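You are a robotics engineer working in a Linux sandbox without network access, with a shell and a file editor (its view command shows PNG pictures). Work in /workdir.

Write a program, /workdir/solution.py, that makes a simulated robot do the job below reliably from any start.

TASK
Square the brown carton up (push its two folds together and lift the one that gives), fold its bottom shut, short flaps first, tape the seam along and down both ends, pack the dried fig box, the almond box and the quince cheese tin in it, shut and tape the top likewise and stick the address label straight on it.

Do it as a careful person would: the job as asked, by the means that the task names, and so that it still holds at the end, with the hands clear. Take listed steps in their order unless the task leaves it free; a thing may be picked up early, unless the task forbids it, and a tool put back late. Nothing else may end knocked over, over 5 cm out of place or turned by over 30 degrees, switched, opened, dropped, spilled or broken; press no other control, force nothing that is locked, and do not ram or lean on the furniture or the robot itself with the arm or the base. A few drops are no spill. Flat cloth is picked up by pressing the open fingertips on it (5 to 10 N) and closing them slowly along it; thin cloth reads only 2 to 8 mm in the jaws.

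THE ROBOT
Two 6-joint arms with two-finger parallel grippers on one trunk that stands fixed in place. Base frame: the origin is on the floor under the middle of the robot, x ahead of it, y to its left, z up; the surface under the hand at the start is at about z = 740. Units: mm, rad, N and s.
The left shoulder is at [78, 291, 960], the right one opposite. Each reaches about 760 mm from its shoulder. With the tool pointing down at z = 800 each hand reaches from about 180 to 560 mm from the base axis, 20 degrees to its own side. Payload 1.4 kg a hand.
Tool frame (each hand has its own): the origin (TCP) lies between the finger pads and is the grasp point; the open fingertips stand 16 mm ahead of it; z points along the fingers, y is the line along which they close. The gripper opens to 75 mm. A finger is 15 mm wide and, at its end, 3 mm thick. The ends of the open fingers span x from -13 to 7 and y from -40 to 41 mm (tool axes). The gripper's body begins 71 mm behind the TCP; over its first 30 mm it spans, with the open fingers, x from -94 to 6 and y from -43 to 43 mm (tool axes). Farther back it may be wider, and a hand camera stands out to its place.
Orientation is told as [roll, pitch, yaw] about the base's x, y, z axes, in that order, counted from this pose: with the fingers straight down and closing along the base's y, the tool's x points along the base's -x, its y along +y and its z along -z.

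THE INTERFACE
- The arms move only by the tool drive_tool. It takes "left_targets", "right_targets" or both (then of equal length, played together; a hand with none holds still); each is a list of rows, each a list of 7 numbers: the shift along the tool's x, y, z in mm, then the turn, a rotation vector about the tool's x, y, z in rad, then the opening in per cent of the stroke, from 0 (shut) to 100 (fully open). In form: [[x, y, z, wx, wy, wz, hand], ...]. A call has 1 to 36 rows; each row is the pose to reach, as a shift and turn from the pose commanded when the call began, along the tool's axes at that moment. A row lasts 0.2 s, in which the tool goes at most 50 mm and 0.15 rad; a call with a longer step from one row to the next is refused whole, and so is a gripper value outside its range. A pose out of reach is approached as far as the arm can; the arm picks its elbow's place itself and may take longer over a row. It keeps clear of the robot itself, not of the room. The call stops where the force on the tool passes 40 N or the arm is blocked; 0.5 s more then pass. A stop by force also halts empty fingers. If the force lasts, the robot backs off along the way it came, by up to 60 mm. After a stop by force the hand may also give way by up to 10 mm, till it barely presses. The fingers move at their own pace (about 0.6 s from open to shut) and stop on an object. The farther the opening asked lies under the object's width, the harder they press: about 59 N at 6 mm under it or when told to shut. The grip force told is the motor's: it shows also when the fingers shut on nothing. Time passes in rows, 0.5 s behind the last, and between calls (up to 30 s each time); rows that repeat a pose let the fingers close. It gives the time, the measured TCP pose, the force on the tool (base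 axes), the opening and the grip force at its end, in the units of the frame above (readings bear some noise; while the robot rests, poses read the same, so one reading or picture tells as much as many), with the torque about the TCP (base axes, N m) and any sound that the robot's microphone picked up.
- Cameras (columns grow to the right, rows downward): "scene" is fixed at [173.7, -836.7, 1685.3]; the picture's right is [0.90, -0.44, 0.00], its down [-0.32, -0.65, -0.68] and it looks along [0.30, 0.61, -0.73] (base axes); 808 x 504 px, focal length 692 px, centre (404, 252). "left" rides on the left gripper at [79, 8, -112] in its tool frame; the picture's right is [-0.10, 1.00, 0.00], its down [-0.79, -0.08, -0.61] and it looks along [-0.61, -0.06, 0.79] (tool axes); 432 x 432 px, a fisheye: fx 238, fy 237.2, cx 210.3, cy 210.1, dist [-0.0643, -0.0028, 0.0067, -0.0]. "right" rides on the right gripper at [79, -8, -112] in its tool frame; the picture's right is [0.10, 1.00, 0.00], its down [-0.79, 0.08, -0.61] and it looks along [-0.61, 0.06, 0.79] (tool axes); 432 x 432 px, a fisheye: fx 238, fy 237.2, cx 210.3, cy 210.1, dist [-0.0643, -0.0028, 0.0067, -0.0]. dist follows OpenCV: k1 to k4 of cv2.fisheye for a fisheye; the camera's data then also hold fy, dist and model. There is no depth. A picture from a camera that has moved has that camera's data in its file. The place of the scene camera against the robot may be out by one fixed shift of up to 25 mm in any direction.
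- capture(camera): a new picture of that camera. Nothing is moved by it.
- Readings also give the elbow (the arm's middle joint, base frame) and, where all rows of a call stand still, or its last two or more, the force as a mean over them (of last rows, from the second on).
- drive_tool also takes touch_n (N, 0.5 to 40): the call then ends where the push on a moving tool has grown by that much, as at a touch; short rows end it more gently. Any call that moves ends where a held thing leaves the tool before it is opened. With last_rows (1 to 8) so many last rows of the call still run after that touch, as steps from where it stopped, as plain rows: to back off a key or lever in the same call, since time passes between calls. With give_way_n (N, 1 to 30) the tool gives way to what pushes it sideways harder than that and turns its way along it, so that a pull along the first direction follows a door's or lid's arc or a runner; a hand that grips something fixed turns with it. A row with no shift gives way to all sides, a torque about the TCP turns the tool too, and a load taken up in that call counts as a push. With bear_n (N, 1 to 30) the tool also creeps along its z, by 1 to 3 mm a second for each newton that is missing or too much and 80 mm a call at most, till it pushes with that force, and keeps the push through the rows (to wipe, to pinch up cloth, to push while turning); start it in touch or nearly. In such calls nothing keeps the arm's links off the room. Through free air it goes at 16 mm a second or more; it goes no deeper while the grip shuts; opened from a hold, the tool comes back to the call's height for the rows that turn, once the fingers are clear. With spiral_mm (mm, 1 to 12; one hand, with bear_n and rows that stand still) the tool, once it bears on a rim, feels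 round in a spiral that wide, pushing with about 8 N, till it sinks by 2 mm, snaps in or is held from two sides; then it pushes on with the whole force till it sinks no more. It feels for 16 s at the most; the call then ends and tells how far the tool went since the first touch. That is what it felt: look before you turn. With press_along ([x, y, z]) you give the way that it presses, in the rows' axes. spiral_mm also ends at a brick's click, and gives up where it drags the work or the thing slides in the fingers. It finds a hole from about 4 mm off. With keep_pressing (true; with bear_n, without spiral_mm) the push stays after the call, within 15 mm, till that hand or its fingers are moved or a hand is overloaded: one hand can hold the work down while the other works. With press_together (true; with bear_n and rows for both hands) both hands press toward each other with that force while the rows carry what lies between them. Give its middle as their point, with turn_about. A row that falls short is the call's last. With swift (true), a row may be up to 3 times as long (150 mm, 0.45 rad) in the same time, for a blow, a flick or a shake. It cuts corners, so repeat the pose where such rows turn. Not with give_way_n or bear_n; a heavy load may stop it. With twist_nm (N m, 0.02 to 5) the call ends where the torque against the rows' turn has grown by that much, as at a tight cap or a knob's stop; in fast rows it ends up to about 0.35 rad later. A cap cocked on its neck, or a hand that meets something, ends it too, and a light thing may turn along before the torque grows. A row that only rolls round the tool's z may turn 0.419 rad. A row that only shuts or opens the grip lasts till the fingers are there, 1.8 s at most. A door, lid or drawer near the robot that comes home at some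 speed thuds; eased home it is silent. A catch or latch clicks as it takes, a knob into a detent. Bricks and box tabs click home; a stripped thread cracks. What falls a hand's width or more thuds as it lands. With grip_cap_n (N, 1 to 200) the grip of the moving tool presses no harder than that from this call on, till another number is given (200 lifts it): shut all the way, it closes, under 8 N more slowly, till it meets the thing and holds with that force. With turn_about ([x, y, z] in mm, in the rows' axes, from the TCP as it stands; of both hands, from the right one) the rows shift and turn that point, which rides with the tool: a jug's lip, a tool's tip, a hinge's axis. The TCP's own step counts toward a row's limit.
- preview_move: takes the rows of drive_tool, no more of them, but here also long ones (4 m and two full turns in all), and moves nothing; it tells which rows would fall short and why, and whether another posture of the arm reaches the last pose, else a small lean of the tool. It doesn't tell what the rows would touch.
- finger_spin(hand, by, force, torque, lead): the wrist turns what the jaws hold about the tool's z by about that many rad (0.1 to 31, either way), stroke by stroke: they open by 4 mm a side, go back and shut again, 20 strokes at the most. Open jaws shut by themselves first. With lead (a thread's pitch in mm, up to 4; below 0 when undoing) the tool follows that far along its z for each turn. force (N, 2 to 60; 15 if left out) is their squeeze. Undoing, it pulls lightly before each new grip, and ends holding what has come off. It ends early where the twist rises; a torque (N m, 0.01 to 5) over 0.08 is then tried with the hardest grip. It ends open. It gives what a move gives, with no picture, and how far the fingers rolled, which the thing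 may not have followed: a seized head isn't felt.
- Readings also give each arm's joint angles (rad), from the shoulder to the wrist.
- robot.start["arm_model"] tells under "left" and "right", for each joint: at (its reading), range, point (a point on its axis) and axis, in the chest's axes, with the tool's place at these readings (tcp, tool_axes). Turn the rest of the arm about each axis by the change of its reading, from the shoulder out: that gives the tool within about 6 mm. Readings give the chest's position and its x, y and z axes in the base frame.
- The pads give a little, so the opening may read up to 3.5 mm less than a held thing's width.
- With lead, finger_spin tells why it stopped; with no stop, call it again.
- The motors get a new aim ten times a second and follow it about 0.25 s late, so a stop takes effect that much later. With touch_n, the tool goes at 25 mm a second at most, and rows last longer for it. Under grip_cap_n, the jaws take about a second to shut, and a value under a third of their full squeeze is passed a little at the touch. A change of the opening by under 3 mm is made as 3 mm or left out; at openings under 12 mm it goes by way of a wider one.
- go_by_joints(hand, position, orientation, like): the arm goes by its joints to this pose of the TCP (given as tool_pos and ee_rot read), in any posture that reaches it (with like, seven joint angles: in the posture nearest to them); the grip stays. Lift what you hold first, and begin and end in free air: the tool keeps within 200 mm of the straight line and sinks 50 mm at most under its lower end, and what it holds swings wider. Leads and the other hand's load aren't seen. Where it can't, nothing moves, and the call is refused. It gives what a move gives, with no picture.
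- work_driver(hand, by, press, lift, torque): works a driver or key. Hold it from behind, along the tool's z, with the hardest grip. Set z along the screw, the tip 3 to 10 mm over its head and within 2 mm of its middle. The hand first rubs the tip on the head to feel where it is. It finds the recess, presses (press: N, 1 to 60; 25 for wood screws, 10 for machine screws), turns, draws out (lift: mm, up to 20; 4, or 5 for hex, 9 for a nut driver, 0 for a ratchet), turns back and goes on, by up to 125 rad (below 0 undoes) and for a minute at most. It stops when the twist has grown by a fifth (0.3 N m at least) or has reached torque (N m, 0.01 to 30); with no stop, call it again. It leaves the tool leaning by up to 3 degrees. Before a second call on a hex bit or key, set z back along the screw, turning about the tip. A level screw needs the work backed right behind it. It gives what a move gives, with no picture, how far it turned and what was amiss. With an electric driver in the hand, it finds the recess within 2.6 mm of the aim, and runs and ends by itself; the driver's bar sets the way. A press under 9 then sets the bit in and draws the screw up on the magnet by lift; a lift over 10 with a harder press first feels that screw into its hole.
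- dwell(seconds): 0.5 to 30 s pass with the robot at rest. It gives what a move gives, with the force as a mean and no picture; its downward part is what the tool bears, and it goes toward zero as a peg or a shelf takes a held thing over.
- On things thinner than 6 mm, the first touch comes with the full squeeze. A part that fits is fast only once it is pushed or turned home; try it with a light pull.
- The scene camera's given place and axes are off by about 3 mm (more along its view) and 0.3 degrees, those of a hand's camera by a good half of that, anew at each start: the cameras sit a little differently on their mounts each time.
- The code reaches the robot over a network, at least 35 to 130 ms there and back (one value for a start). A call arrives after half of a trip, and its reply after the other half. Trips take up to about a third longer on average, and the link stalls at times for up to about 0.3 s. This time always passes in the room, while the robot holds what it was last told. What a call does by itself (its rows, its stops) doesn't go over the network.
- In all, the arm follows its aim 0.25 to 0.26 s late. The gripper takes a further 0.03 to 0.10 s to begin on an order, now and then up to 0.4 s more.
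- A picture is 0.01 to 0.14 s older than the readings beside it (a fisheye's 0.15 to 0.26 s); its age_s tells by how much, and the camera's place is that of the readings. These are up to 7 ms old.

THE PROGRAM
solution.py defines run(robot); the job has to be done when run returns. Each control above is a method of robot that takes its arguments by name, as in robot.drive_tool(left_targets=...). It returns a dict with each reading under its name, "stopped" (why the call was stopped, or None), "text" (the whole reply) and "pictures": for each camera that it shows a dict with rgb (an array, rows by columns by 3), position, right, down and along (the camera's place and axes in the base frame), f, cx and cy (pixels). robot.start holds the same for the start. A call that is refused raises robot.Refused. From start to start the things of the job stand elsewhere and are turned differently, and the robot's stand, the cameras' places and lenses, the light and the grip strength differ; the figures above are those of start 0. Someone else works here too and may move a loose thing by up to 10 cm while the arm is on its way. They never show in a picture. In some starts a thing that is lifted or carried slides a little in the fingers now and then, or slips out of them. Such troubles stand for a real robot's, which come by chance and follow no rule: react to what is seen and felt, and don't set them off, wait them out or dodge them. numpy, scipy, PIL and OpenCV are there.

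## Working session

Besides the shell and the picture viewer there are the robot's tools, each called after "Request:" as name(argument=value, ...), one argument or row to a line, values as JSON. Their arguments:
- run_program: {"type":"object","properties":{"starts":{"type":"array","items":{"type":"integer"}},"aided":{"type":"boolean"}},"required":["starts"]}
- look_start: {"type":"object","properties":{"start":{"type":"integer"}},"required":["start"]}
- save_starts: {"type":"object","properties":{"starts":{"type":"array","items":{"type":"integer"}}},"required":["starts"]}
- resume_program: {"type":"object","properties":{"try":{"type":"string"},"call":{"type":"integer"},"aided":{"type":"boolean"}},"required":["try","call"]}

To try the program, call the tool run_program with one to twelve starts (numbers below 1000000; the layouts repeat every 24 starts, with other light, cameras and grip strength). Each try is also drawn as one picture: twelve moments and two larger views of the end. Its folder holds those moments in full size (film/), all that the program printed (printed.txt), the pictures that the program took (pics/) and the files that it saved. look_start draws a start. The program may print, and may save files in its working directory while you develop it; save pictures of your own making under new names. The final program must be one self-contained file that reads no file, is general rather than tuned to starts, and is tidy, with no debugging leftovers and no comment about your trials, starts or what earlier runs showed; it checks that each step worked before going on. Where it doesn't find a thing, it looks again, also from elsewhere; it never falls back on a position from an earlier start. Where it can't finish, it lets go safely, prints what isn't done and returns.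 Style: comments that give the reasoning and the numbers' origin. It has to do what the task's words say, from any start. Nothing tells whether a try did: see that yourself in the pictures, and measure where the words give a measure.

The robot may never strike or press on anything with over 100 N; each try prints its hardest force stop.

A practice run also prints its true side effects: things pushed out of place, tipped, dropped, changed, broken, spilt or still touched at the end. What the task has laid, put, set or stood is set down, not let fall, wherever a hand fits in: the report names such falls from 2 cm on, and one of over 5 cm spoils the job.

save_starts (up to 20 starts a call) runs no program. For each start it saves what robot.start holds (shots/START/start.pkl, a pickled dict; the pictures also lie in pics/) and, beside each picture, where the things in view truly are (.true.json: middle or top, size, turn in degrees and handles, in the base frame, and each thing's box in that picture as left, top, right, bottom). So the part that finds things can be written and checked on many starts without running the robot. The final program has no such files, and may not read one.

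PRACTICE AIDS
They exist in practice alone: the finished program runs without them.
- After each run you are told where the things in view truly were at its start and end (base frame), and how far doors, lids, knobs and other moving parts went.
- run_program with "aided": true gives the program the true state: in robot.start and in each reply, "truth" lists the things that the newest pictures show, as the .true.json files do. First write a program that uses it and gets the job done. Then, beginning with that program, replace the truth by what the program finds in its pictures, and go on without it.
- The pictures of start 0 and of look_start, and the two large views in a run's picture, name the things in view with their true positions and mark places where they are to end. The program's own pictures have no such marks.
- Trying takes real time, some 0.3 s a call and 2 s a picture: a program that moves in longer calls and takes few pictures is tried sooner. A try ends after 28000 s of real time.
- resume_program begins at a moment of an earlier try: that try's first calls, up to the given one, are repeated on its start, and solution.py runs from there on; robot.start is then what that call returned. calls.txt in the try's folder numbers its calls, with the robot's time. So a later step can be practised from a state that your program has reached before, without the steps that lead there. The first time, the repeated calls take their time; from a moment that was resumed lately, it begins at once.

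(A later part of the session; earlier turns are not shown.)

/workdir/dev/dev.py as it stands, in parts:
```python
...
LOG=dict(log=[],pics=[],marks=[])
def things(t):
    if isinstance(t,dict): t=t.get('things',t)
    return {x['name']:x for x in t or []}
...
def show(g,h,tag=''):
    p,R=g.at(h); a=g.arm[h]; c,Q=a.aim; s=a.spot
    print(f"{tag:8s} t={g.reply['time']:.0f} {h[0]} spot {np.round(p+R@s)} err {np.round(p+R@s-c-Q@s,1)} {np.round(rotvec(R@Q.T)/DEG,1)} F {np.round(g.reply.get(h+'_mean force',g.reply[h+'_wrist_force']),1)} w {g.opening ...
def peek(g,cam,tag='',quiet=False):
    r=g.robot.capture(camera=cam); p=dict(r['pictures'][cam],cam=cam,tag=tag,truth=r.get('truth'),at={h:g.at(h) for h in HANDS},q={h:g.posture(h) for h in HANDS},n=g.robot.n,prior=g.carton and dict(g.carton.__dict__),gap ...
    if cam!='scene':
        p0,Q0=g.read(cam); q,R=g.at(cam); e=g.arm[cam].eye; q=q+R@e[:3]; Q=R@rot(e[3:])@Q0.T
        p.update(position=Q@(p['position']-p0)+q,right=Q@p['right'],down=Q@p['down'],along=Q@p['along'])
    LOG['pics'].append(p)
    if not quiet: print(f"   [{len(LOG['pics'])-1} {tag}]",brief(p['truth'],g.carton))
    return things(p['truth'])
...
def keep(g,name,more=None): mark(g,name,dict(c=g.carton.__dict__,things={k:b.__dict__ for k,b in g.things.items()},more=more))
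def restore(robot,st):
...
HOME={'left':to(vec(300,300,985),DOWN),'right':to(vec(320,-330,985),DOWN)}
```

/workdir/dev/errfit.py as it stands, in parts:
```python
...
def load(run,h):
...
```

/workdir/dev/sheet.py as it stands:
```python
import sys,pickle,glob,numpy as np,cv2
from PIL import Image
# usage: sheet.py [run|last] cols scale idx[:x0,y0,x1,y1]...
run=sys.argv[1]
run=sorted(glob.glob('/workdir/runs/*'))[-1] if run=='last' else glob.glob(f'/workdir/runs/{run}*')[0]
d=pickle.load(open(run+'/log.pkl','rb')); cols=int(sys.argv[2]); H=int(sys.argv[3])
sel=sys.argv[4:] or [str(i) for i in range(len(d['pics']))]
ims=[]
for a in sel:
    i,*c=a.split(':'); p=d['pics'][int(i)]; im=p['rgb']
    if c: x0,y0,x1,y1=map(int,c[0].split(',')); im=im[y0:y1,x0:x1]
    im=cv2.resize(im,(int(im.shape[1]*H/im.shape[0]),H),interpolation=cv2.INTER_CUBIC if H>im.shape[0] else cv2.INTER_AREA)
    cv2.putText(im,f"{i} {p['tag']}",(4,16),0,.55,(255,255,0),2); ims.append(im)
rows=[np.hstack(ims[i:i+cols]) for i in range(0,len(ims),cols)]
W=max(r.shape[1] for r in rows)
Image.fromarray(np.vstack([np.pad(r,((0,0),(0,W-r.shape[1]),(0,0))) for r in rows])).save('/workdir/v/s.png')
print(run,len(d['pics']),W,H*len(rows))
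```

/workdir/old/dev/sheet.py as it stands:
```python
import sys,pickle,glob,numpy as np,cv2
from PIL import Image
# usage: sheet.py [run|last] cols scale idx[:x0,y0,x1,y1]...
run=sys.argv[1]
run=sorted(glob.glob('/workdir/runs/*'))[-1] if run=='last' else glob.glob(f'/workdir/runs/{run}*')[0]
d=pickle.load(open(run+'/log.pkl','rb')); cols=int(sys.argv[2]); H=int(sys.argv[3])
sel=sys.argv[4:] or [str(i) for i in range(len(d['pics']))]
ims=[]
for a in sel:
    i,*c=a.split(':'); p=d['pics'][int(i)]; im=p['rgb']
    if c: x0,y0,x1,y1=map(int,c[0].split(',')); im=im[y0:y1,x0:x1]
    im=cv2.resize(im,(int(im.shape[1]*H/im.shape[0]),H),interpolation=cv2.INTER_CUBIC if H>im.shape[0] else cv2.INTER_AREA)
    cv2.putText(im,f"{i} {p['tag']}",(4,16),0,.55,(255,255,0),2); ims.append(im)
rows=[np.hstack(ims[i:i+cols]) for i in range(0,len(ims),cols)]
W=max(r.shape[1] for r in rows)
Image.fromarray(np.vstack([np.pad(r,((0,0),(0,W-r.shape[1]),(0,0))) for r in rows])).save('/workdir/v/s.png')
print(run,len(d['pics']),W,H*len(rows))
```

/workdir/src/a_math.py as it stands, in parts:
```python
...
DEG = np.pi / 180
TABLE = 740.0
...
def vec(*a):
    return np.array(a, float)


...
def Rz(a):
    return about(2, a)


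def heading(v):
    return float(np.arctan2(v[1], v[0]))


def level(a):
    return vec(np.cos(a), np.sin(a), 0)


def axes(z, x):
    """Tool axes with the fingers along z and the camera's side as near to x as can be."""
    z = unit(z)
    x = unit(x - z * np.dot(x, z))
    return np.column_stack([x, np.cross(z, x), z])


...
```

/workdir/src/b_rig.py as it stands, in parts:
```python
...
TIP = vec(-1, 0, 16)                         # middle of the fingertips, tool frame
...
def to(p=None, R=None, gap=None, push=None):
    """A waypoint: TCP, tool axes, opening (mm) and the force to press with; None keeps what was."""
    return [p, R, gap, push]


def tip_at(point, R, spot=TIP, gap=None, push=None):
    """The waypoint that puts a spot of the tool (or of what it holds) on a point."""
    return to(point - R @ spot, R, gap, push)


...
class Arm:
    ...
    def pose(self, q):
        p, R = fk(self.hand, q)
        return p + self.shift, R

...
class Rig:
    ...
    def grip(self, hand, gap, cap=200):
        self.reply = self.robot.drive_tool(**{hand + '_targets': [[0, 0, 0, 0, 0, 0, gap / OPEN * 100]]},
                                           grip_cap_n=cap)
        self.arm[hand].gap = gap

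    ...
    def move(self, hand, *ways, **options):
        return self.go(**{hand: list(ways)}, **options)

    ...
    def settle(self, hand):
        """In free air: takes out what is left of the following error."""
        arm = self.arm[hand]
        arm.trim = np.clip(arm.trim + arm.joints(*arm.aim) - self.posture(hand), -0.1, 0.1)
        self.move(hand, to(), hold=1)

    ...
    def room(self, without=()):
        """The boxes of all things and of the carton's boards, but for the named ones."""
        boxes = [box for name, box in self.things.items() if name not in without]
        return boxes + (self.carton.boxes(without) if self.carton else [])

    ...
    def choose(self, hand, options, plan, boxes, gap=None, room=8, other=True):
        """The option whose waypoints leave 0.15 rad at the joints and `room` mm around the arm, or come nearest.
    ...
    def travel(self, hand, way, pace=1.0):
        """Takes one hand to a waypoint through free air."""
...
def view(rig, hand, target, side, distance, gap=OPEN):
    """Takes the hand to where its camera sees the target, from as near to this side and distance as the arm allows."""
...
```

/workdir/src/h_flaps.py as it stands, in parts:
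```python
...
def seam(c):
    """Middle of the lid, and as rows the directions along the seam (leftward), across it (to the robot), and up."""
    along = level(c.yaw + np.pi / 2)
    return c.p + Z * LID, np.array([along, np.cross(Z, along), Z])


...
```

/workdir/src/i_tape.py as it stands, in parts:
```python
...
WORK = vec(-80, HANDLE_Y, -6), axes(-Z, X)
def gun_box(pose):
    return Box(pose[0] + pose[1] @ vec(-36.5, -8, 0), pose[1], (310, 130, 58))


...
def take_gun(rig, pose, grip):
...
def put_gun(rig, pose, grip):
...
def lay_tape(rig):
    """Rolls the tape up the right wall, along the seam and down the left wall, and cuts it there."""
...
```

View /workdir/v/s.png

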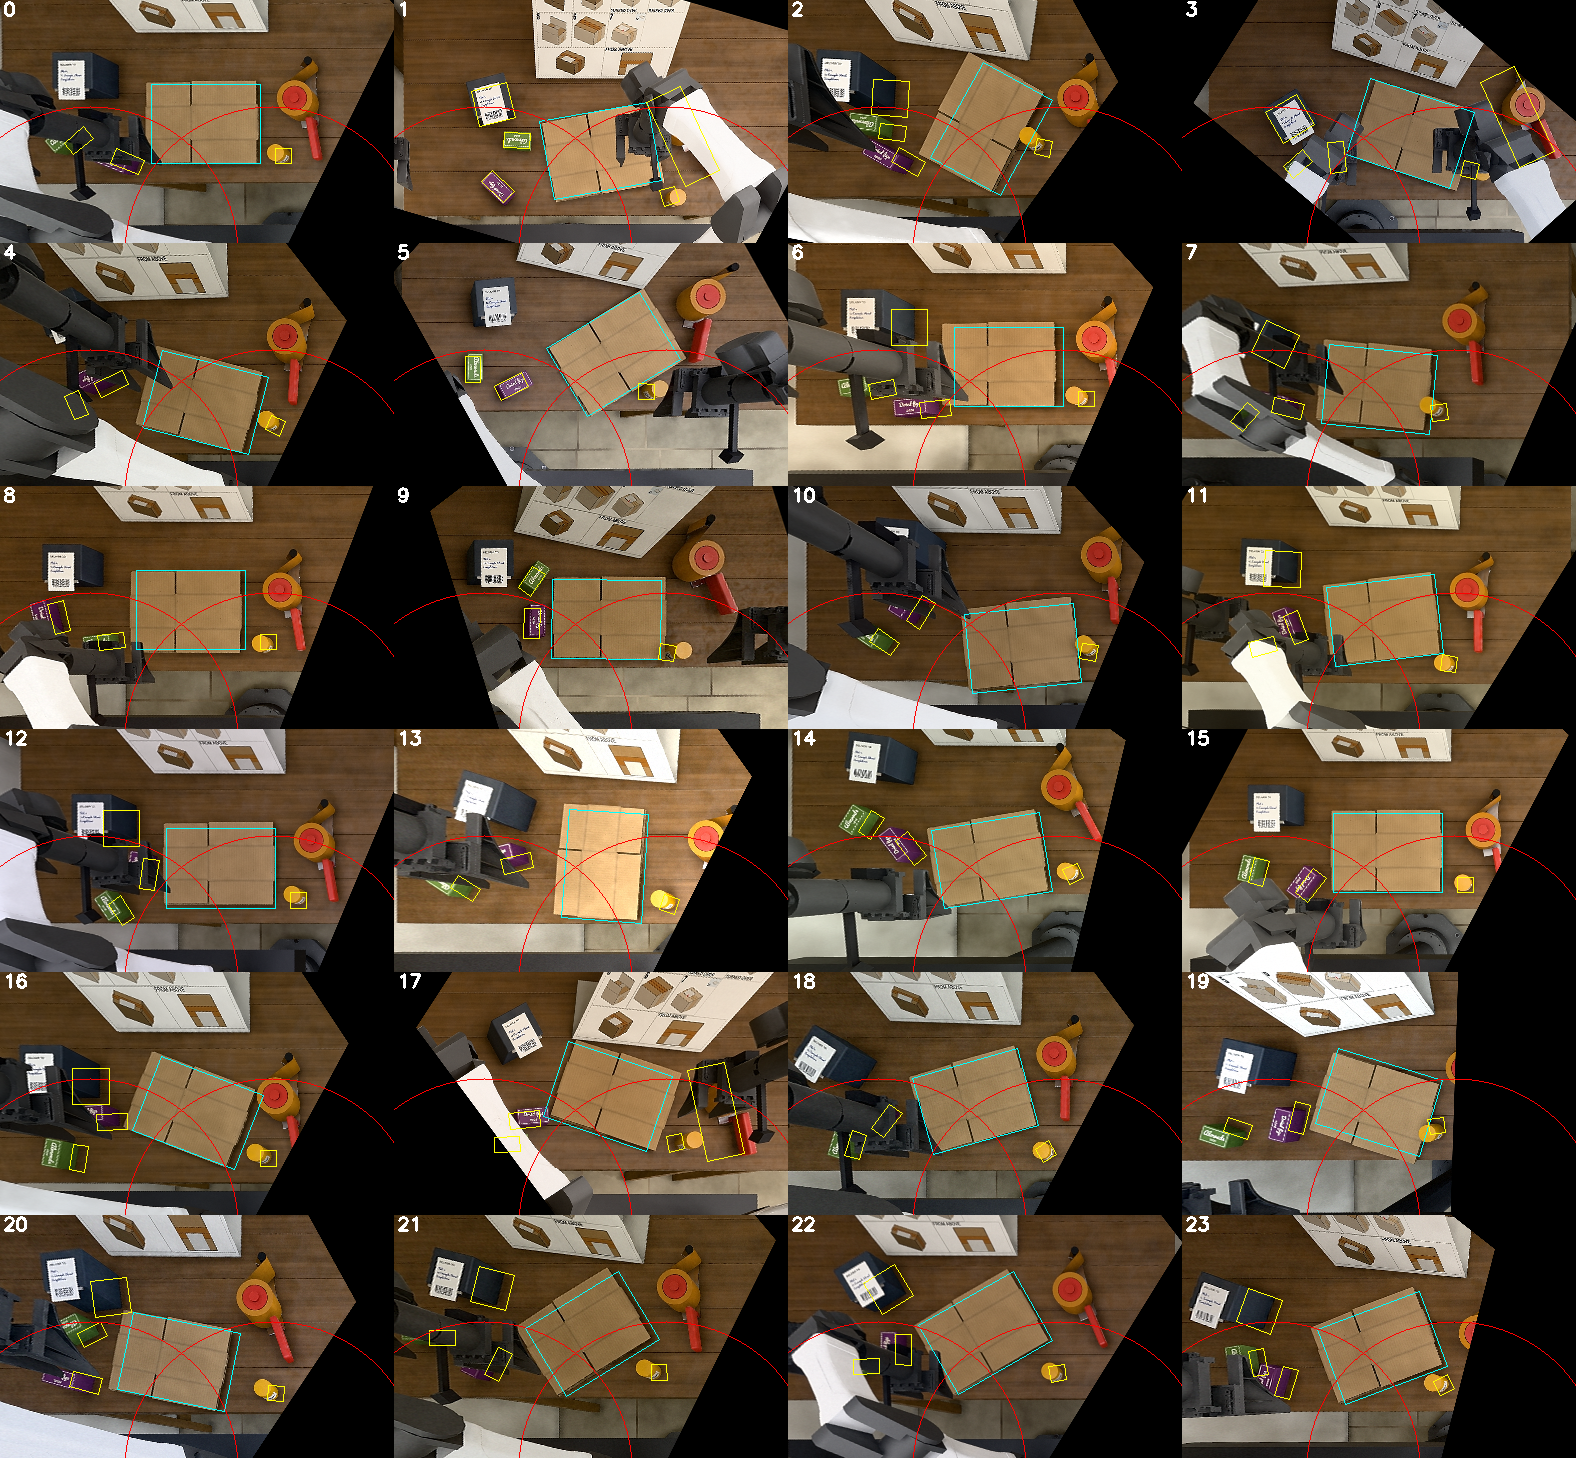

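```bash
cd /workdir && cat > src/l_label.py <<'E'


# ---------------------------------------------------------------- the label

LABEL = vec(114, 76)
LABEL_HEIGHT = TABLE + 75
LABEL_PINCH = vec(-40, 0, 0)      # in its frame: 17 mm into the 23 mm that stand out over the feeder


def on_label(pose, dip, swing, camera, back=0.0, above=0.0, gap=None):
    """The fingers lie over and under the label's near end; pose is its middle and the way to its far end."""
    z = Rz(pose[1] + swing) @ vec(np.cos(dip), 0, -np.sin(dip))
    return tip_at(pose[0] + Rz(pose[1]) @ LABEL_PINCH - level(pose[1] + swing) * back + Z * above,
                  axes(z, camera * np.cross(Z, z)), TIP, gap)


def stick_label(rig, pose):
    middle, (along, across, _) = seam(rig.carton)
    goal = middle, heading(-along)
    options = [(abs(dip - 15) / 100 + abs(swing) / 100, dip * DEG, swing * DEG, camera)
               for dip, swing, camera in product(range(5, 41, 5), range(-30, 31, 10), (1, -1))]
    plan = lambda dip, *o: [on_label(pose, dip, *o, 45), on_label(pose, dip, *o), on_label(pose, dip, *o, 30, 50),
                            on_label(goal, 28 * DEG, *o, 0, 70), on_label(goal, 28 * DEG, *o, 0, 25)]
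    share, (dip, *how) = rig.choose('left', options, plan, rig.room(['feeder']), 30)
    print('label', share, dip / DEG, how)
    rig.arm['left'].spot = TIP
    view(rig, 'right', middle + Z * 30, vec(0, -1, 0.5), 260)
    rig.travel('left', on_label(pose, dip, *how, 45, 0, 30))
    rig.settle('left')
    labelinfo(rig, 'left', 'before')
    rig.move('left', on_label(pose, dip, *how), speed=8, hold=1)
    labelinfo(rig, 'left', 'at')
    rig.move('left', to(gap=0), hold=4)
    show(rig, 'left', 'pinch'); labelinfo(rig, 'left', 'pinch')
    rig.move('left', on_label(pose, dip, *how, 5, 20), speed=5, hold=1)
    show(rig, 'left', 'peel'); labelinfo(rig, 'left', 'peel')
    rig.move('left', on_label(pose, dip, *how, 30, 50), on_label(pose, dip, *how, 50, 100), speed=8, hold=1)
    show(rig, 'left', 'up'); labelinfo(rig, 'left', 'up'); keep(rig, 'peeled')
    rig.arm['left'].held = np.array([(0, 0, z, 40) for z in (40, 85)])
    rig.travel('left', on_label(goal, 28 * DEG, *how, 0, 110))
    rig.settle('left')
    labelinfo(rig, 'right', 'over'); labelinfo(rig, 'left', 'over'); labelinfo(rig, 'scene', 'over'); keep(rig, 'over', how)
    for h in (60, 30, 10):
        rig.move('left', on_label(goal, 28 * DEG, *how, 0, h), speed=6, hold=1)
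        show(rig, 'left', 'lay'); labelinfo(rig, 'right', f'lay {h}')
    rig.arm['left'].held = None
    keep(rig, 'laid', how)

    def dab(at, height, gap=None, down=0.0):
        return tip_at(middle + along * at + Z * height, axes(-Z + 0.3 * along, -along), TIP, gap, -down * Z)

    rig.arm['right'].spot = TIP
    rig.travel('right', dab(-35, 30, 45))
    rig.settle('right')
    rig.move('right', dab(-35, 0), dab(-35, -2, down=8), speed=6, hold=1)
    show(rig, 'right', 'dab'); labelinfo(rig, 'right', 'dab')
    rig.move('left', to(gap=10), hold=3)
    labelinfo(rig, 'left', 'open')
    rig.move('left', on_label(goal, 28 * DEG, *how, 25, 14), on_label(goal, 28 * DEG, *how, 60, 30), speed=6, hold=1)
    show(rig, 'left', 'out'); labelinfo(rig, 'left', 'out')
    rig.travel('left', HOME['left'])
    at = -35
    for new in (-50, -15, 5, 25, 48):
        rig.move('right', dab(at, 0), dab(at, 12), dab(new, 12), dab(new, 0), dab(new, -2, down=8), speed=6, hold=1)
        at = new
    rig.move('right', dab(at, 0), dab(at, 40), speed=10)
    view(rig, 'right', middle, vec(-0.3, -0.6, 1), 220)
    labelinfo(rig, 'right', 'done'); labelinfo(rig, 'scene', 'done')
E
cat >> dev/dev.py <<'E'
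def labelinfo(g,cam,tag):
    T=peek(g,cam,tag,True); t=T.get('address label')
    print(f'   [{len(LOG["pics"])-1} {tag}]',t and {k:v for k,v in t.items() if k not in('name','box')})
def gun_truth(T):
    t=T['red tape gun']; R=Rz(t['yaw']*DEG); return vec(*t['centre'])+R@vec(36.5,8,0),R
def inhand(g,grip):
    T=peek(g,'right','held',True); t=T.get('red tape gun')
    if not t: return 0
    P,R=g.at('right'); c=(vec(*t['centre'])-P)@R-(vec(-36.5,-8,0)-grip[0])@grip[1]; h=(vec(*t['handles'][0])-P)@R-(vec(-130,-25,0)-grip[0])@grip[1]
    print('in hand: centre',np.round(c),'handle',np.round(h),t.get('tilt')); return abs(c[2])
E
cat > dev/y9.py <<'E'
def exp(robot,st):
    g=restore(robot,st)
    pose2=(vec(487,-443,769)+Rz(60*DEG)@vec(36.5,8,0),Rz(60*DEG)); g.things['gun']=gun_box(pose2); take_gun(g,pose2,WORK); inhand(g,WORK); keep(g,'gun')
    lay_tape(g); inhand(g,WORK); put_gun(g,pose2,WORK); keep(g,'taped',pose2)
    stick_label(g,(vec(595,200,815),0))
E
dev/B dev/y9.py 055 shut 50
```

```text
   !! t=34 apart 29 reach {'r': 0.59} obst {'r': 266}
top    t=36 at [-33.4  27.6 -39.4] err [ -4.8  27.6 -51.9] feel [0.1 3.1 4.5] trim [  4. -12.   0.]
   !! t=36 apart 28 reach {'l': 0.77} obst {'l': 158}
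top    t=49 at [ -3.9  18.5 -31.1] err [ -3.9  18.5 -43.6] feel [1.6 0.5 1.2] trim [  8. -12.   0.]
top    t=54 at [ 40.4   5.  -19.9] err [  5.4   5.  -32.4] feel [ 2.2 -0.3  0.6] trim [ 11. -12.   0.]
top    t=58 at [ 70.1  -2.  -15.1] err [  5.1  -2.  -27.6] feel [3.7 0.8 0.4] trim [  7. -12.   0.]
top    t=63 at [ 96.   -5.2 -11.3] err [  1.4  -5.2 -23.8] feel [ 3.3  0.8 -2.1] trim [  3. -10.   0.]
beside 1 10 [-16.   0.  40.]
== mark end call 29 t=73
top    t=74 at [100.3  -2.3   4.5] err [-0.3 -2.3 -8. ] feel [ 2.8  0.8 -2.3] trim [ 2. -6.  0.]
edge   t=76 at [106.2  -0.7   0.5] err [-0.4 -0.7 -4. ] feel [ 2.7  0.8 -2.4] trim [ 2. -4.  0.]
edge   t=77 at [111.2  -0.1  -1.4] err [-0.4 -0.1 -3.8] feel [ 2.7  0.8 -2.4] trim [ 2. -4.  0.]
edge   t=78 at [116.1   0.   -3.3] err [-0.5  0.  -3.8] feel [ 2.7  0.8 -2.4] trim [ 2. -4.  0.]
edge   t=79 at [121.    0.   -5.2] err [-0.6  0.  -3.7] feel [ 2.7  0.8 -2.4] trim [ 2. -4.  0.]
edge   t=80 at [126.    0.   -7.1] err [-0.6  0.  -3.6] feel [ 2.7  0.8 -2.4] trim [ 2. -4.  0.]
wall   t=82 at [106.7  -2.9   5.1] err [-10.9  -2.9  13.1] feel [ 3.1  1.9 -2.6] trim [ 2. -4.  0.]
wall   t=84 at [101.4   5.4 -24.4] err [-15.2   5.4  -2.4] feel [ 2.8  1.2 -2.8] trim [  2.  -2. -10.]
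wall   t=85 at [ 84.6   5.3 -28.5] err [-29.5   5.3   1.5] feel [ 3.6  1.7 -3.2] trim [ 2. -6. -9.]
wall   t=87 at [ 80.5   3.1 -54.9] err [-33.1   3.1   0.1] feel [ 3.7  1.6 -3.4] trim [  2. -10. -10.]
== mark down call 39 t=87
off    t=88 at [126.4  -6.3 -51.3] err [-6.7 -6.3  3.7] feel [ 2.3  0.7 -2.7] trim [  2. -12. -10.]
cut    t=100 at [119.1  -7.2 -66.2] err [-17.   -7.2 -11.2] feel [2.  0.9 1.9] trim [  2. -12. -10.]
cut    t=102 at [157.8  -4.8 -24.7] err [-13.3  -4.8 -14.7] feel [ 1.7 -0.5  1.4] trim [  2. -12. -10.]
cut    t=104 at [169.5  -6.   36.2] err [-11.6  -6.   -3.8] feel [ 1.2 -1.4  0.3] trim [  2. -12. -10.]
cut    t=105 at [169.1  -5.7  66.4] err [-12.   -5.7  -3.6] feel [ 1.2 -1.4  0.3] trim [  2. -12. -10.]
   !! t=117 apart 511 reach {'r': 0.36} obst {'r': -31}
== mark taped call 52 t=118
label 1 14.999999999999998 [0.17453292519943295, 1]
   [-1 before] None
   !! t=128 apart 265 reach {'l': 0.21} obst {'l': -14}
   [-1 at] None
   !! t=130 apart 273 reach {'l': 0.28} obst {'l': -7}
   [-1 pinch] None
   !! t=131 apart 270 reach {'l': 0.29} obst {'l': -3}
   [-1 peel] None
   [-1 up] None
== mark peeled call 60 t=136
   [-1 over] None
   [-1 over] None
   [-1 over] None
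== mark over call 62 t=141
   [-1 lay 60] None
   [-1 lay 30] None
   [-1 lay 10] None
== mark laid call 65 t=147
   [-1 dab] None
   [-1 open] None
   [-1 out] None
   [-1 done] None
   [-1 done] Noneresume 055_start6 call 397
```

Request:
resume_program(
  try="055_start6",
  call=397,
  aided=true,
)

```text
start 6: the program ran to its end; ended at 1016 s after 93 calls; force stops 0; side effects: parcel label is still touched; picture: runs/056_start6/film.png
truly, at the start (base frame, mm): dried fig box middle [353.0, 113.0, 758.0], turned -84.0 degrees; brown carton inside top [440.0, -55.0, 818.0], turned -90.0 degrees; almond box middle [417.0, 288.0, 757.0], turned -80.0 degrees; quince cheese tin middle [385.0, -385.0, 762.0], turned -90.0 degrees; address label middle [595.0, 200.0, 815.0], turned -90.0 degrees; brown carton back bottom flap middle [396.0, -205.0, 751.0], turned to 0.0 degrees (shut 90.0, open 0.0); brown carton right bottom flap middle [400.0, -235.0, 744.0], turned to -0.0 degrees (shut 90.0, open 0.0); brown carton back wall middle [490.0, -205.0, 751.0], turned to 178.0 degrees (shut 90.0, open 0.0); brown carton front bottom flap middle [396.0, -55.0, 742.0], turned to 0.0 degrees (shut 90.0, open 0.0); brown carton right wall middle [490.0, -235.0, 744.0], turned to 2.0 degrees (shut 90.0, open 0.0); brown carton left bottom flap middle [400.0, -25.0, 748.0], turned to 0.0 degrees (shut 90.0, open 0.0); brown carton left wall middle [490.0, -25.0, 748.0], turned to 2.0 degrees (shut 90.0, open 0.0); brown carton back top flap middle [584.0, -205.0, 751.0], turned to 0.0 degrees (shut 90.0, open 0.0); brown carton right top flap middle [580.0, -235.0, 744.0], turned to -0.0 degrees (shut 90.0, open 0.0); label feeder middle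 [621.0, 200.0, 777.0], turned -90.0 degrees; brown carton front top flap middle [584.0, -55.0, 742.0], turned to 0.0 degrees (shut 90.0, open 0.0)
truly, at the end (base frame, mm): brown carton middle [713.0, -202.0, 798.0], turned -126.0 degrees; address label middle [466.0, 55.0, 838.0], turned -156.0 degrees; brown carton back top flap middle [587.0, -119.0, 891.0], turned to 5.4 degrees (shut 90.0, open 0.0); brown carton back wall middle [584.0, -117.0, 797.0], turned to 92.5 degrees (shut 90.0, open 0.0); label feeder middle [621.0, 200.0, 777.0], turned -90.0 degrees; brown carton right top flap middle [607.0, -215.0, 847.0], turned to 92.8 degrees (shut 90.0, open 0.0); brown carton left top flap middle [690.0, -105.0, 851.0], turned to 87.0 degrees (shut 90.0, open 0.0); brown carton right wall middle [586.0, -246.0, 798.0], turned to 87.5 degrees (shut 90.0, open 0.0); brown carton left wall middle [711.0, -73.0, 798.0], turned to 87.5 degrees (shut 90.0, open 0.0); brown carton front top flap middle [709.0, -200.0, 891.0], turned to 6.0 degrees (shut 90.0, open 0.0); brown carton left bottom flap middle [690.0, -105.0, 746.0], turned to 89.7 degrees (shut 90.0, open 0.0); red tape gun middle [488.0, -436.0, 769.0], turned 59.0 degrees
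truly, parts that move: brown carton back bottom flap turns from 90 (shut) to 0 (open) degrees: 0 at the start, 0 to 90 on the way, 90 at the end; brown carton right bottom flap turns from 90 (shut) to 0 (open) degrees: -0 at the start, -0 to 89.9 on the way, 89.7 at the end; brown carton back wall turns from 90 (shut) to 0 (open) degrees: 178 at the start, 92.5 to 178 on the way, 92.5 at the end; brown carton front bottom flap turns from 90 (shut) to 0 (open) degrees: 0 at the start, 0 to 90.2 on the way, 90 at the end; brown carton right wall turns from 90 (shut) to 0 (open) degrees: 2 at the start, 2 to 87.5 on the way, 87.5 at the end; brown carton left bottom flap turns from 90 (shut) to 0 (open) degrees: 0 at the start, 0 to 89.9 on the way, 89.7 at the end; brown carton left wall turns from 90 (shut) to 0 (open) degrees: 2 at the start, 2 to 87.5 on the way, 87.5 at the end; brown carton back top flap turns from 90 (shut) to 0 (open) degrees: 0 at the start, -0.8 to 27 on the way, 5.4 at the end
```

```bash
cd /workdir && dev/L 200; python3 dev/sheet.py last 5 300
```

```text
in hand: centre [ 3. -3.  6.] handle [  5.  -3. -11.] 10
== mark gun call 404 t=857
   [1 ready] c=[515 -85 798] yaw 9.0 skew 93 UP n18 l89 f39 r93 LOW n? l90 f? r?
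near   t=867 at [-126.4   -1.9  -53.4] err [-1.3 -1.9  1.6] feel [0.1 0.5 0.1] trim [0. 0. 0.]
press  t=869 at [-110.7    0.6  -54.3] err [1.4 0.6 0.7] feel [ 5.4 -0.  -0.3] trim [ 0.  1. -1.]
up     t=871 at [-110.    -1.7  -26.7] err [ 2.1 -1.7  3.3] feel [ 5.6 -0.5 -0.3] trim [ 0.  1. -2.]
up     t=873 at [-109.2   -1.2  -11.3] err [ 3.9 -1.2  0.7] feel [4.  1.2 0.7] trim [ 0.  2. -4.]
up     t=874 at [-112.7   -0.9   -2.5] err [ 2.4 -0.9  1.5] feel [ 1.9  0.  -0.2] trim [ 0.  3. -5.]
edge   t=875 at [-114.     1.     0.8] err [-1.3  1.  -2.2] feel [1.8 1.1 0.3] trim [ 0.  4. -6.]
edge   t=876 at [-113.5    1.     2.3] err [-4.9  1.  -4.7] feel [2.  2.  1.2] trim [ 0.  3. -6.]
edge   t=878 at [-109.9   -2.8   11.1] err [-5.2 -2.8  0.1] feel [ 2.4  0.2 -0.5] trim [ 0.  2. -6.]
edge   t=879 at [-89.5   1.   15.8] err [11.2  1.   1.3] feel [ 0.8  0.8 -0. ] trim [ 0.  5. -6.]
   [2 edge] c=[515 -85 798] yaw 9.0 skew 93 UP n18 l89 f39 r93 LOW n? l90 f? r?
top    t=880 at [-84.1   3.6  14.7] err [2.4 3.6 2.2] feel [ 1.  -0.5 -3.5] trim [0. 4. 0.]
top    t=882 at [-77.    4.7   8.3] err [-3.4  4.7 -4.2] feel [ 1.1  0.5 -5.6] trim [-2.  1.  0.]
top    t=884 at [-75.8  -1.1   7.8] err [-22.2  -1.1  -4.7] feel [ 3.   1.1 -5.1] trim [ 1. -3.  0.]
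top    t=886 at [-72.6  -1.7   7.4] err [-44.   -1.7  -5.1] feel [ 6.4  2.2 -5.3] trim [12. -2.  0.]
top    t=898 at [-9.5  4.5  8.5] err [-9.5  4.5 -4. ] feel [ 2.6 -0.2 -6.7] trim [12. -1.  0.]
top    t=903 at [30.   4.4  8.3] err [-5.   4.4 -4.2] feel [ 1.7 -1.4 -5.3] trim [12. -4.  0.]
top    t=908 at [72.9 -7.4 18.2] err [ 7.9 -7.4  5.7] feel [ 0.7 -1.  -5.6] trim [12. -8.  0.]
top    t=913 at [97.5 -8.6 48. ] err [ 2.9 -8.6 35.5] feel [ 0.5 -0.7 -7.2] trim [ 6. -2.  0.]
   [3 top] c=[515  34 798] yaw -9.8 skew 93 UP n14 l88 f39 r93 LOW n? l90 f? r?
beside 1 10 [-24.   0.  40.]
   >> #433 t=923 left hand out of reach, approached as far as the arm can : row 4 (row 4: the arm would meet the other arm; short by 7.0 mm and 0.017 rad)
beside   t=923 l spot [371. -76. 822.] err [-13.   16.1 -32.4] [4.6 3.7 0.1] F [-2.9  4.6 -0.1] w 0.0
   [4 beside] c=[514  34 798] yaw -9.9 skew 93 UP n14 l88 f39 r93 LOW n? l90 f? r?
== mark end call 434 t=923
top    t=924 at [102.4  -2.2  52.1] err [ 1.8 -2.2 39.6] feel [ 0.6 -0.6 -6. ] trim [3. 5. 0.]
   >> #436 t=925 right hand out of reach, approached as far as the arm can : row 1 (row 1: the arm would meet the other arm; short by 14.0 mm and 0.017 rad)
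edge   t=925 at [102.4  -2.1  51.9] err [-4.2 -2.1 -0.2] feel [ 0.8 -0.1 -5.4] trim [2. 7. 0.]
   >> #437 t=926 right hand out of reach, approached as far as the arm can : row 1 (row 1: the arm would meet the other arm; short by 7.0 mm and 0.0 rad)
edge   t=926 at [102.5  -2.   51.8] err [-9.1 -2.   1.8] feel [ 0.6 -0.3 -5.4] trim [2. 9. 0.]
   >> #438 t=927 right hand out of reach, approached as far as the arm can : row 1 (row 1: the arm would meet the other arm; short by 4.0 mm and 0.0 rad)
edge   t=927 at [102.4  -2.2  52.3] err [-14.2  -2.2   4.3] feel [ 0.6 -0.2 -5.5] trim [ 2. 10.  0.]
edge   t=929 at [111.7   5.8  57.6] err [-9.9  5.8 11.5] feel [ 3.4  1.2 -3.3] trim [ 2. 12.  0.]
edge   t=930 at [120.3   3.   57. ] err [-6.3  3.  12.9] feel [ 2.3  0.3 -3.7] trim [2. 7. 0.]
edge   t=932 at [125.1   0.8  56.9] err [-6.5  0.8 12.8] feel [ 2.3  0.3 -3.7] trim [2. 5. 0.]
edge   t=933 at [128.1   0.4  57.9] err [-8.5  0.4 13.8] feel [ 2.7  0.5 -3.7] trim [2. 4. 0.]
edge   t=934 at [131.3  -0.1  58.2] err [-10.3  -0.1  14.2] feel [ 3.2  0.7 -3.7] trim [2. 4. 0.]
wall   t=937 at [125.3 -14.6  54.5] err [  7.7 -14.6  62.5] feel [-0.3  0.7 -7.8] trim [2. 4. 0.]
wall   t=939 at [123.5 -14.   52.8] err [  6.9 -14.   74.8] feel [ 0.4  1.7 -9.6] trim [  2.  12. -12.]
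wall   t=941 at [122.7 -15.1  53.4] err [  8.6 -15.1  83.4] feel [ -1.3   1.7 -10.9] trim [  2.  12. -12.]
wall   t=943 at [119.3 -26.4  46.3] err [  5.7 -26.4 101.3] feel [  1.3   3.5 -12.3] trim [  2.  12. -12.]
   [5 wall] c=[514  35 798] yaw -9.8 skew 93 UP n24 l88 f39 r93 LOW n? l90 f? r?
   [6 wall] c=[514  35 798] yaw -9.9 skew 93 UP n24 l88 f39 r93 LOW n? l90 f? r?
== mark down call 449 t=943
off    t=945 at [141.  -23.4  48.1] err [  7.9 -23.4 103.1] feel [  4.9   2.8 -11.5] trim [  2.  12. -12.]
   >> #452 t=952 the right forearm leant on something, up to 13 N : 
   >> #453 t=956 the right forearm leant on something, up to 10 N : 
cut    t=956 at [124.9   6.3 -68.9] err [-11.2   6.3 -13.9] feel [ 2.   3.6 -1.6] trim [  2.  12. -12.]
cut    t=958 at [153.1  15.2 -39.5] err [-18.   15.2 -29.5] feel [1.3 1.7 0.5] trim [  2.  12. -12.]
cut    t=960 at [164.5  15.4   6.4] err [-16.6  15.4 -33.6] feel [1.4 1.9 1.3] trim [  2.  12. -12.]
cut    t=962 at [176.   15.1  36.4] err [ -5.1  15.1 -33.6] feel [0.3 1.3 0.8] trim [  2.  12. -12.]
   [7 cut] c=[470  49 798] yaw 22.2 skew 93 UP n5 l88 f38 r92 LOW n? l? f? r?
in hand: centre [11.  1. 14.] handle [ 18.   3. -19.] 106
   >> #460 t=970 heard : thud
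== mark taped call 464 t=977
label -0.4087770159262992 25.0 [0.17453292519943295, -1]
   [9 before] {'centre': [595.0, 200.0, 815.0], 'size': [76.0, 114.0, 0.0], 'yaw': -90.0, 'tilt': 0, 'foot_top_z': [814.0, 816.0]}
   [10 at] {'centre': [595.0, 200.0, 815.0], 'size': [76.0, 114.0, 0.0], 'yaw': -90.0, 'tilt': 0, 'foot_top_z': [814.0, 816.0]}
pinch    t=999 l spot [560. 198. 821.] err [ 4.8 -2.3  6.3] [ 0.1 -1.4 -0.7] F [-2.3 -0.1  2. ] w 0.3
   [11 pinch] {'centre': [599.0, 201.0, 824.0], 'size': [76.0, 114.0, 0.0], 'yaw': -88.0, 'tilt': 3, 'foot_top_z': [815.0, 834.0]}
peel     t=1001 l spot [550. 199. 834.] err [-0.5 -0.6 -1.4] [ 0.4 -0.1 -0.3] F [ 2.6  0.8 -3.1] w 0.3
   [12 peel] {'centre': [587.0, 202.0, 830.0], 'size': [76.0, 114.0, 0.0], 'yaw': -88.0, 'tilt': 13, 'foot_top_z': [815.0, 845.0]}
up       t=1004 l spot [505. 192. 914.] err [-0.5  0.2 -1.3] [-0.1 -0.3 -0.3] F [ 2.6  0.4 -1.7] w 0.3
   [13 up] {'centre': [534.0, 193.0, 890.0], 'size': [76.0, 114.0, 0.0], 'yaw': -88.0, 'tilt': 38, 'foot_top_z': [855.0, 924.0]}
== mark peeled call 479 t=1004
   [14 over] {'centre': [463.0, 56.0, 934.0], 'size': [76.0, 114.0, 0.0], 'yaw': -155.0, 'tilt': 42, 'foot_top_z': [896.0, 971.0]}
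   [15 over] {'centre': [463.0, 56.0, 934.0], 'size': [76.0, 114.0, 0.0], 'yaw': -155.0, 'tilt': 42, 'foot_top_z': [896.0, 971.0]}
   [16 over] {'centre': [463.0, 56.0, 934.0], 'size': [76.0, 114.0, 0.0], 'yaw': -155.0, 'tilt': 42, 'foot_top_z': [896.0, 971.0]}
== mark over call 484 t=1009
lay      t=1012 l spot [454.  85. 913.] err [-1.8 -1.3 -1.6] [-0.1  0.3 -0.7] F [1.2 0.6 1.5] w 0.3
   [17 lay 60] {'centre': [465.0, 55.0, 887.0], 'size': [76.0, 114.0, 0.0], 'yaw': -156.0, 'tilt': 42, 'foot_top_z': [850.0, 924.0]}
lay      t=1014 l spot [453.  85. 883.] err [-2.1 -1.4 -1.5] [ 0.   0.4 -0.7] F [ 1.1 -0.1  1.2] w 0.3
   [18 lay 30] {'centre': [465.0, 55.0, 857.0], 'size': [76.0, 114.0, 0.0], 'yaw': -156.0, 'tilt': 42, 'foot_top_z': [820.0, 895.0]}
lay      t=1016 l spot [454.  85. 864.] err [-1.7 -1.3 -0.9] [-0.   0.3 -0.8] F [0.2 0.3 1.3] w 0.3
   [19 lay 10] {'centre': [466.0, 55.0, 838.0], 'size': [76.0, 114.0, 0.0], 'yaw': -156.0, 'tilt': 42, 'foot_top_z': [801.0, 875.0]}
== mark laid call 490 t=1016
Traceback (most recent call last):
  File "solution.py", line 1326, in run
    try: exp(spy,pickle.loads(ST) if ST else None)
         ~~~^^^^^^^^^^^^^^^^^^^^^^^^^^^^^^^^^^^^^^
  File "solution.py", line 1363, in exp
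    stick_label(g,(vec(595,200,815),0))
    ~~~~~~~~~~~^^^^^^^^^^^^^^^^^^^^^^^^
  File "solution.py", line 1174, in stick_label
    rig.travel('right', dab(-35, 30, 45))
    ~~~~~~~~~~^^^^^^^^^^^^^^^^^^^^^^^^^^^
  File "solution.py", line 539, in travel
    raise GiveUp(f'the {hand} arm cannot reach {np.round(way[0])}')
<run_path>.GiveUp: the right arm cannot reach [486.  11. 900.]
/workdir/runs/056_start6 20 1860 1200
```

View /workdir/v/s.png

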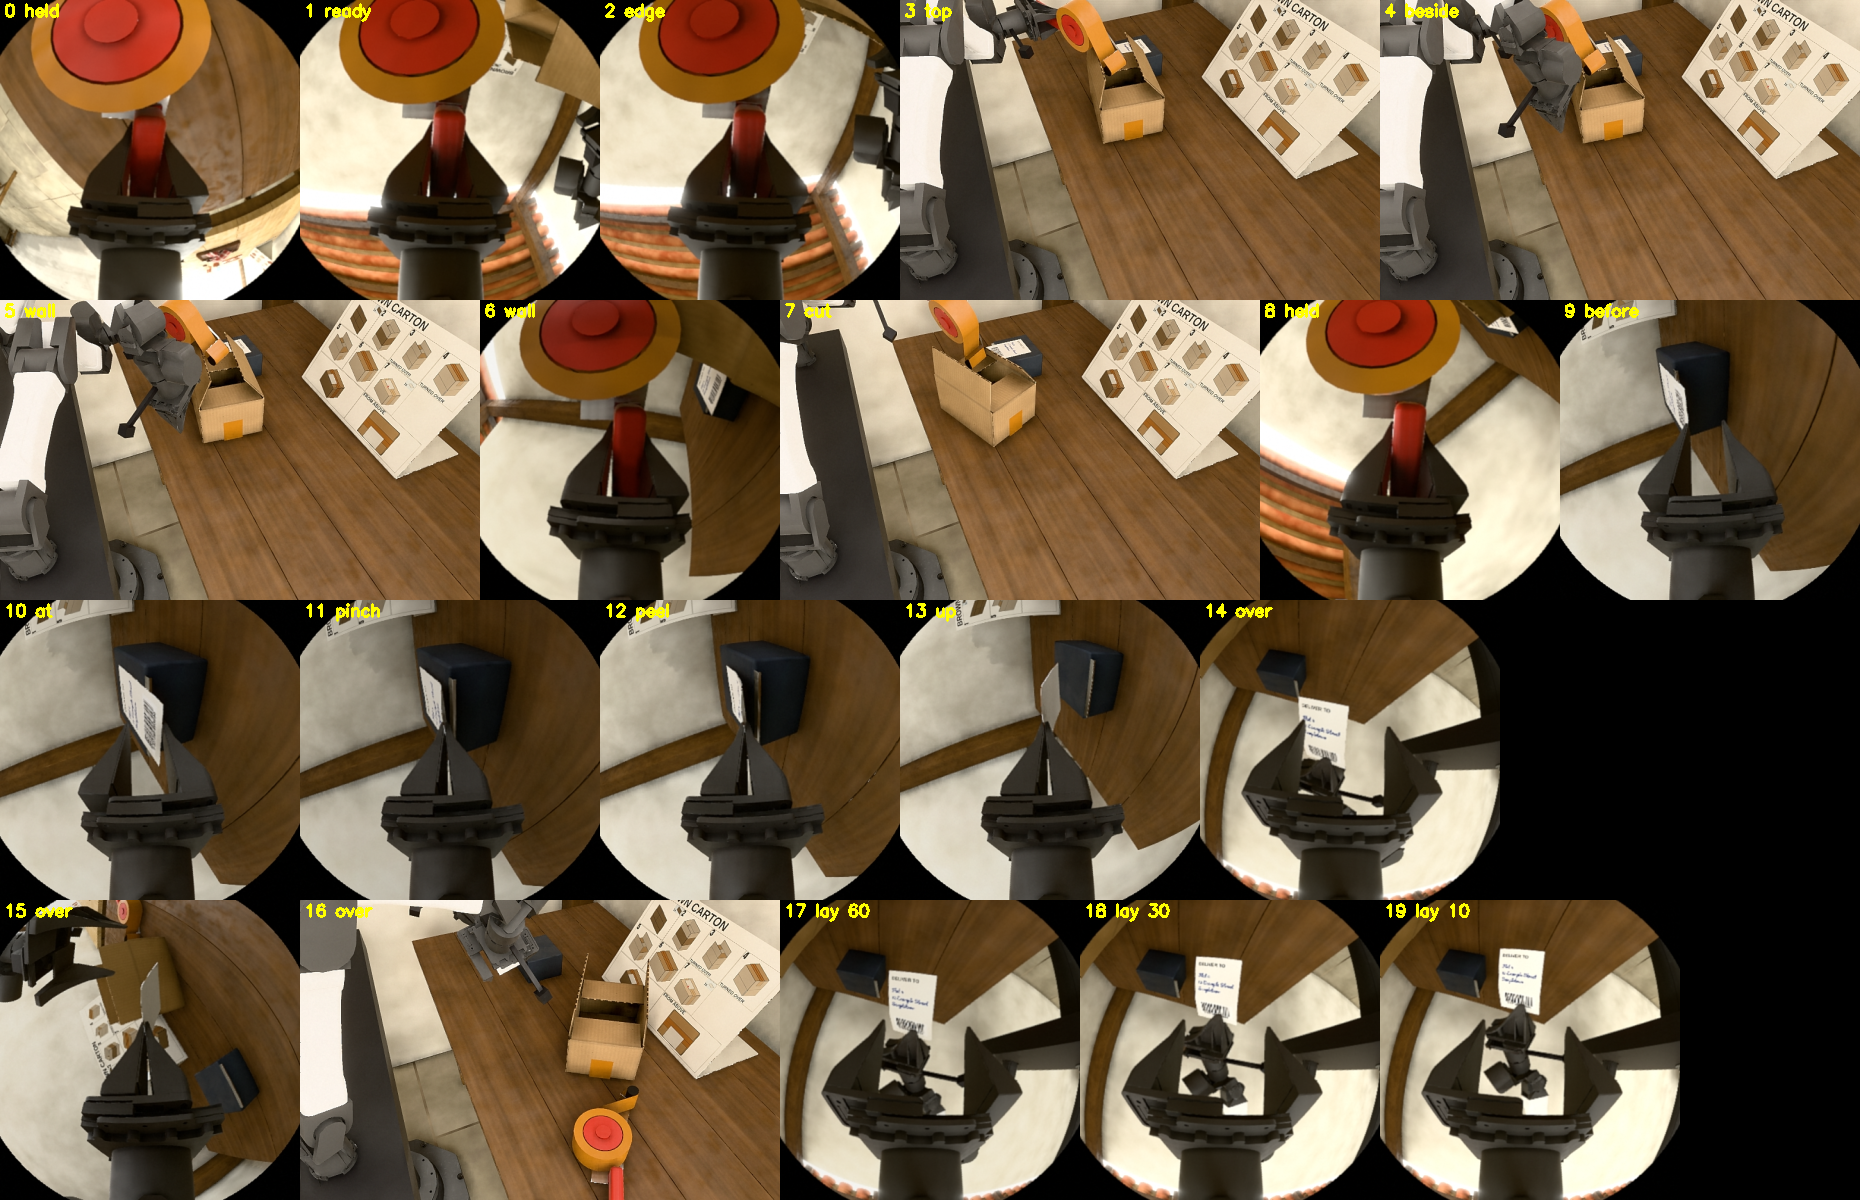

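```bash
cd /workdir && python3 - <<'E'
import pickle,numpy as np
d=pickle.load(open('/workdir/runs/056_start6/log.pkl','rb'))
for l in d['log'][:12]:
    r=l['r']
    print(l['n'],l['name'],r.get('time'),r.get('left_tool_pos'),r.get('left_wrist_force'),r.get('right_tool_pos'),r.get('right_wrist_force'),r.get('right_elbow'),[k for k in r if 'hear' in k or 'leant' in k])
for p in d['pics'][:2]:
    t=p['truth']; t=t.get('things',t) if isinstance(t,dict) else t
    print([(x['name'],x.get('centre'),x.get('now')) for x in t if 'carton' in x['name']])
E
ls runs/056_start6/film runs/056_start6; tail -100 runs/056_start6/calls.txt | head -20 | cut -c1-200
```

```text
398 drive_tool 847.7 [438.8, -38.8, 871.9] [3.0, 0.8, 18.0] [462.7, -447.5, 858.5] [-4.8, 2.7, 1.0] [244.0, -393.1, 1147.1] []
399 drive_tool 849.1 [438.8, -38.7, 871.9] [3.4, 0.1, 17.4] [476.0, -482.2, 832.3] [1.3, -0.1, 0.1] [253.2, -411.0, 1128.9] []
400 drive_tool 850.2 [438.8, -38.7, 871.8] [3.1, 0.2, 18.0] [480.7, -483.3, 829.9] [-4.2, 2.6, -0.6] [257.0, -413.1, 1124.0] []
401 drive_tool 852.2 [438.8, -38.7, 871.8] [3.0, 0.3, 16.9] [478.1, -482.3, 759.9] [0.3, 0.1, 2.1] [270.0, -420.2, 1102.0] []
402 drive_tool 855.3 [438.8, -38.7, 871.7] [2.4, -0.1, 17.8] [478.0, -482.4, 756.8] [1.9, -0.8, 1.7] [270.9, -421.1, 1101.1] []
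403 drive_tool 857.1 [438.7, -38.6, 871.7] [3.4, 0.6, 17.6] [480.1, -481.4, 803.9] [-0.3, 0.8, -6.4] [261.2, -414.9, 1118.0] []
404 capture None None None None None None []
405 drive_tool 861.9 [438.6, -38.5, 871.6] [3.1, 1.0, 17.4] [541.3, -363.9, 897.4] [1.6, -0.2, -4.2] [161.2, -320.0, 1210.9] []
406 drive_tool 864.1 [438.6, -38.5, 871.6] [2.5, 1.4, 17.2] [491.1, -274.6, 968.8] [2.3, 0.1, -4.8] [98.0, -300.0, 1222.9] []
407 drive_tool 865.2 [438.6, -38.5, 871.6] [3.0, 1.3, 17.2] [486.0, -274.5, 965.9] [3.2, -0.6, -5.8] [95.0, -300.1, 1224.3] []
408 capture None None None None None None []
409 drive_tool 867.2 [438.6, -38.5, 871.5] [3.9, 0.3, 17.0] [483.0, -256.0, 966.2] [3.7, -0.2, -5.0] [92.9, -298.0, 1224.0] []
[('brown carton', [591.0, -69.0, 798.0], None), ('brown carton left top flap', [506.0, -16.0, 850.0], 88.8), ('brown carton back top flap', [452.0, -98.0, 889.0], 18.1), ('brown carton left wall', [499.0, 21.0, 797.0], 87.4), ('brown carton back wall', [440.0, -100.0, 797.0], 92.6), ('brown carton front top flap', [567.0, -73.0, 883.0], 38.8), ('brown carton left bottom flap', [507.0, -17.0, 745.0], 89.7), ('brown carton right top flap', [525.0, -153.0, 847.0], 92.7), ('brown carton right wall', [532.0, -190.0, 798.0], 87.4)]
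[('brown carton', [591.0, -69.0, 798.0], None), ('brown carton left top flap', [506.0, -17.0, 850.0], 88.8), ('brown carton back top flap', [452.0, -98.0, 889.0], 18.3), ('brown carton left wall', [499.0, 21.0, 797.0], 87.4), ('brown carton back wall', [440.0, -100.0, 797.0], 92.6), ('brown carton front top flap', [567.0, -73.0, 883.0], 38.8), ('brown carton left bottom flap', [506.0, -17.0, 746.0], 89.7), ('brown carton right top flap', [524.0, -153.0, 847.0], 92.7), ('brown carton right wall', [532.0, -190.0, 798.0], 87.4)]
runs/056_start6:
calls.txt
film
film.png
log.pkl
log.txt
pics
printed.txt
solution.py

runs/056_start6/film:
00_507s.png
01_536s.png
02_597s.png
03_631s.png
04_714s.png
05_766s.png
06_850s.png
07_898s.png
08_923s.png
09_943s.png
10_1009s.png
11_1016s.png
391 833.6 s drive_tool
392 837.3 s drive_tool
393 838.3 s drive_tool
394 838.5 s capture
395 839.8 s drive_tool
396 843.4 s drive_tool
397 843.6 s capture
398 847.7 s drive_tool
399 849.1 s drive_tool
400 850.2 s drive_tool
401 852.2 s drive_tool
402 855.3 s drive_tool
403 857.1 s drive_tool
404 857.3 s capture
405 861.9 s drive_tool
406 864.1 s drive_tool
407 865.2 s drive_tool
408 865.3 s capture
409 867.2 s drive_tool
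410 869.1 s drive_tool
```

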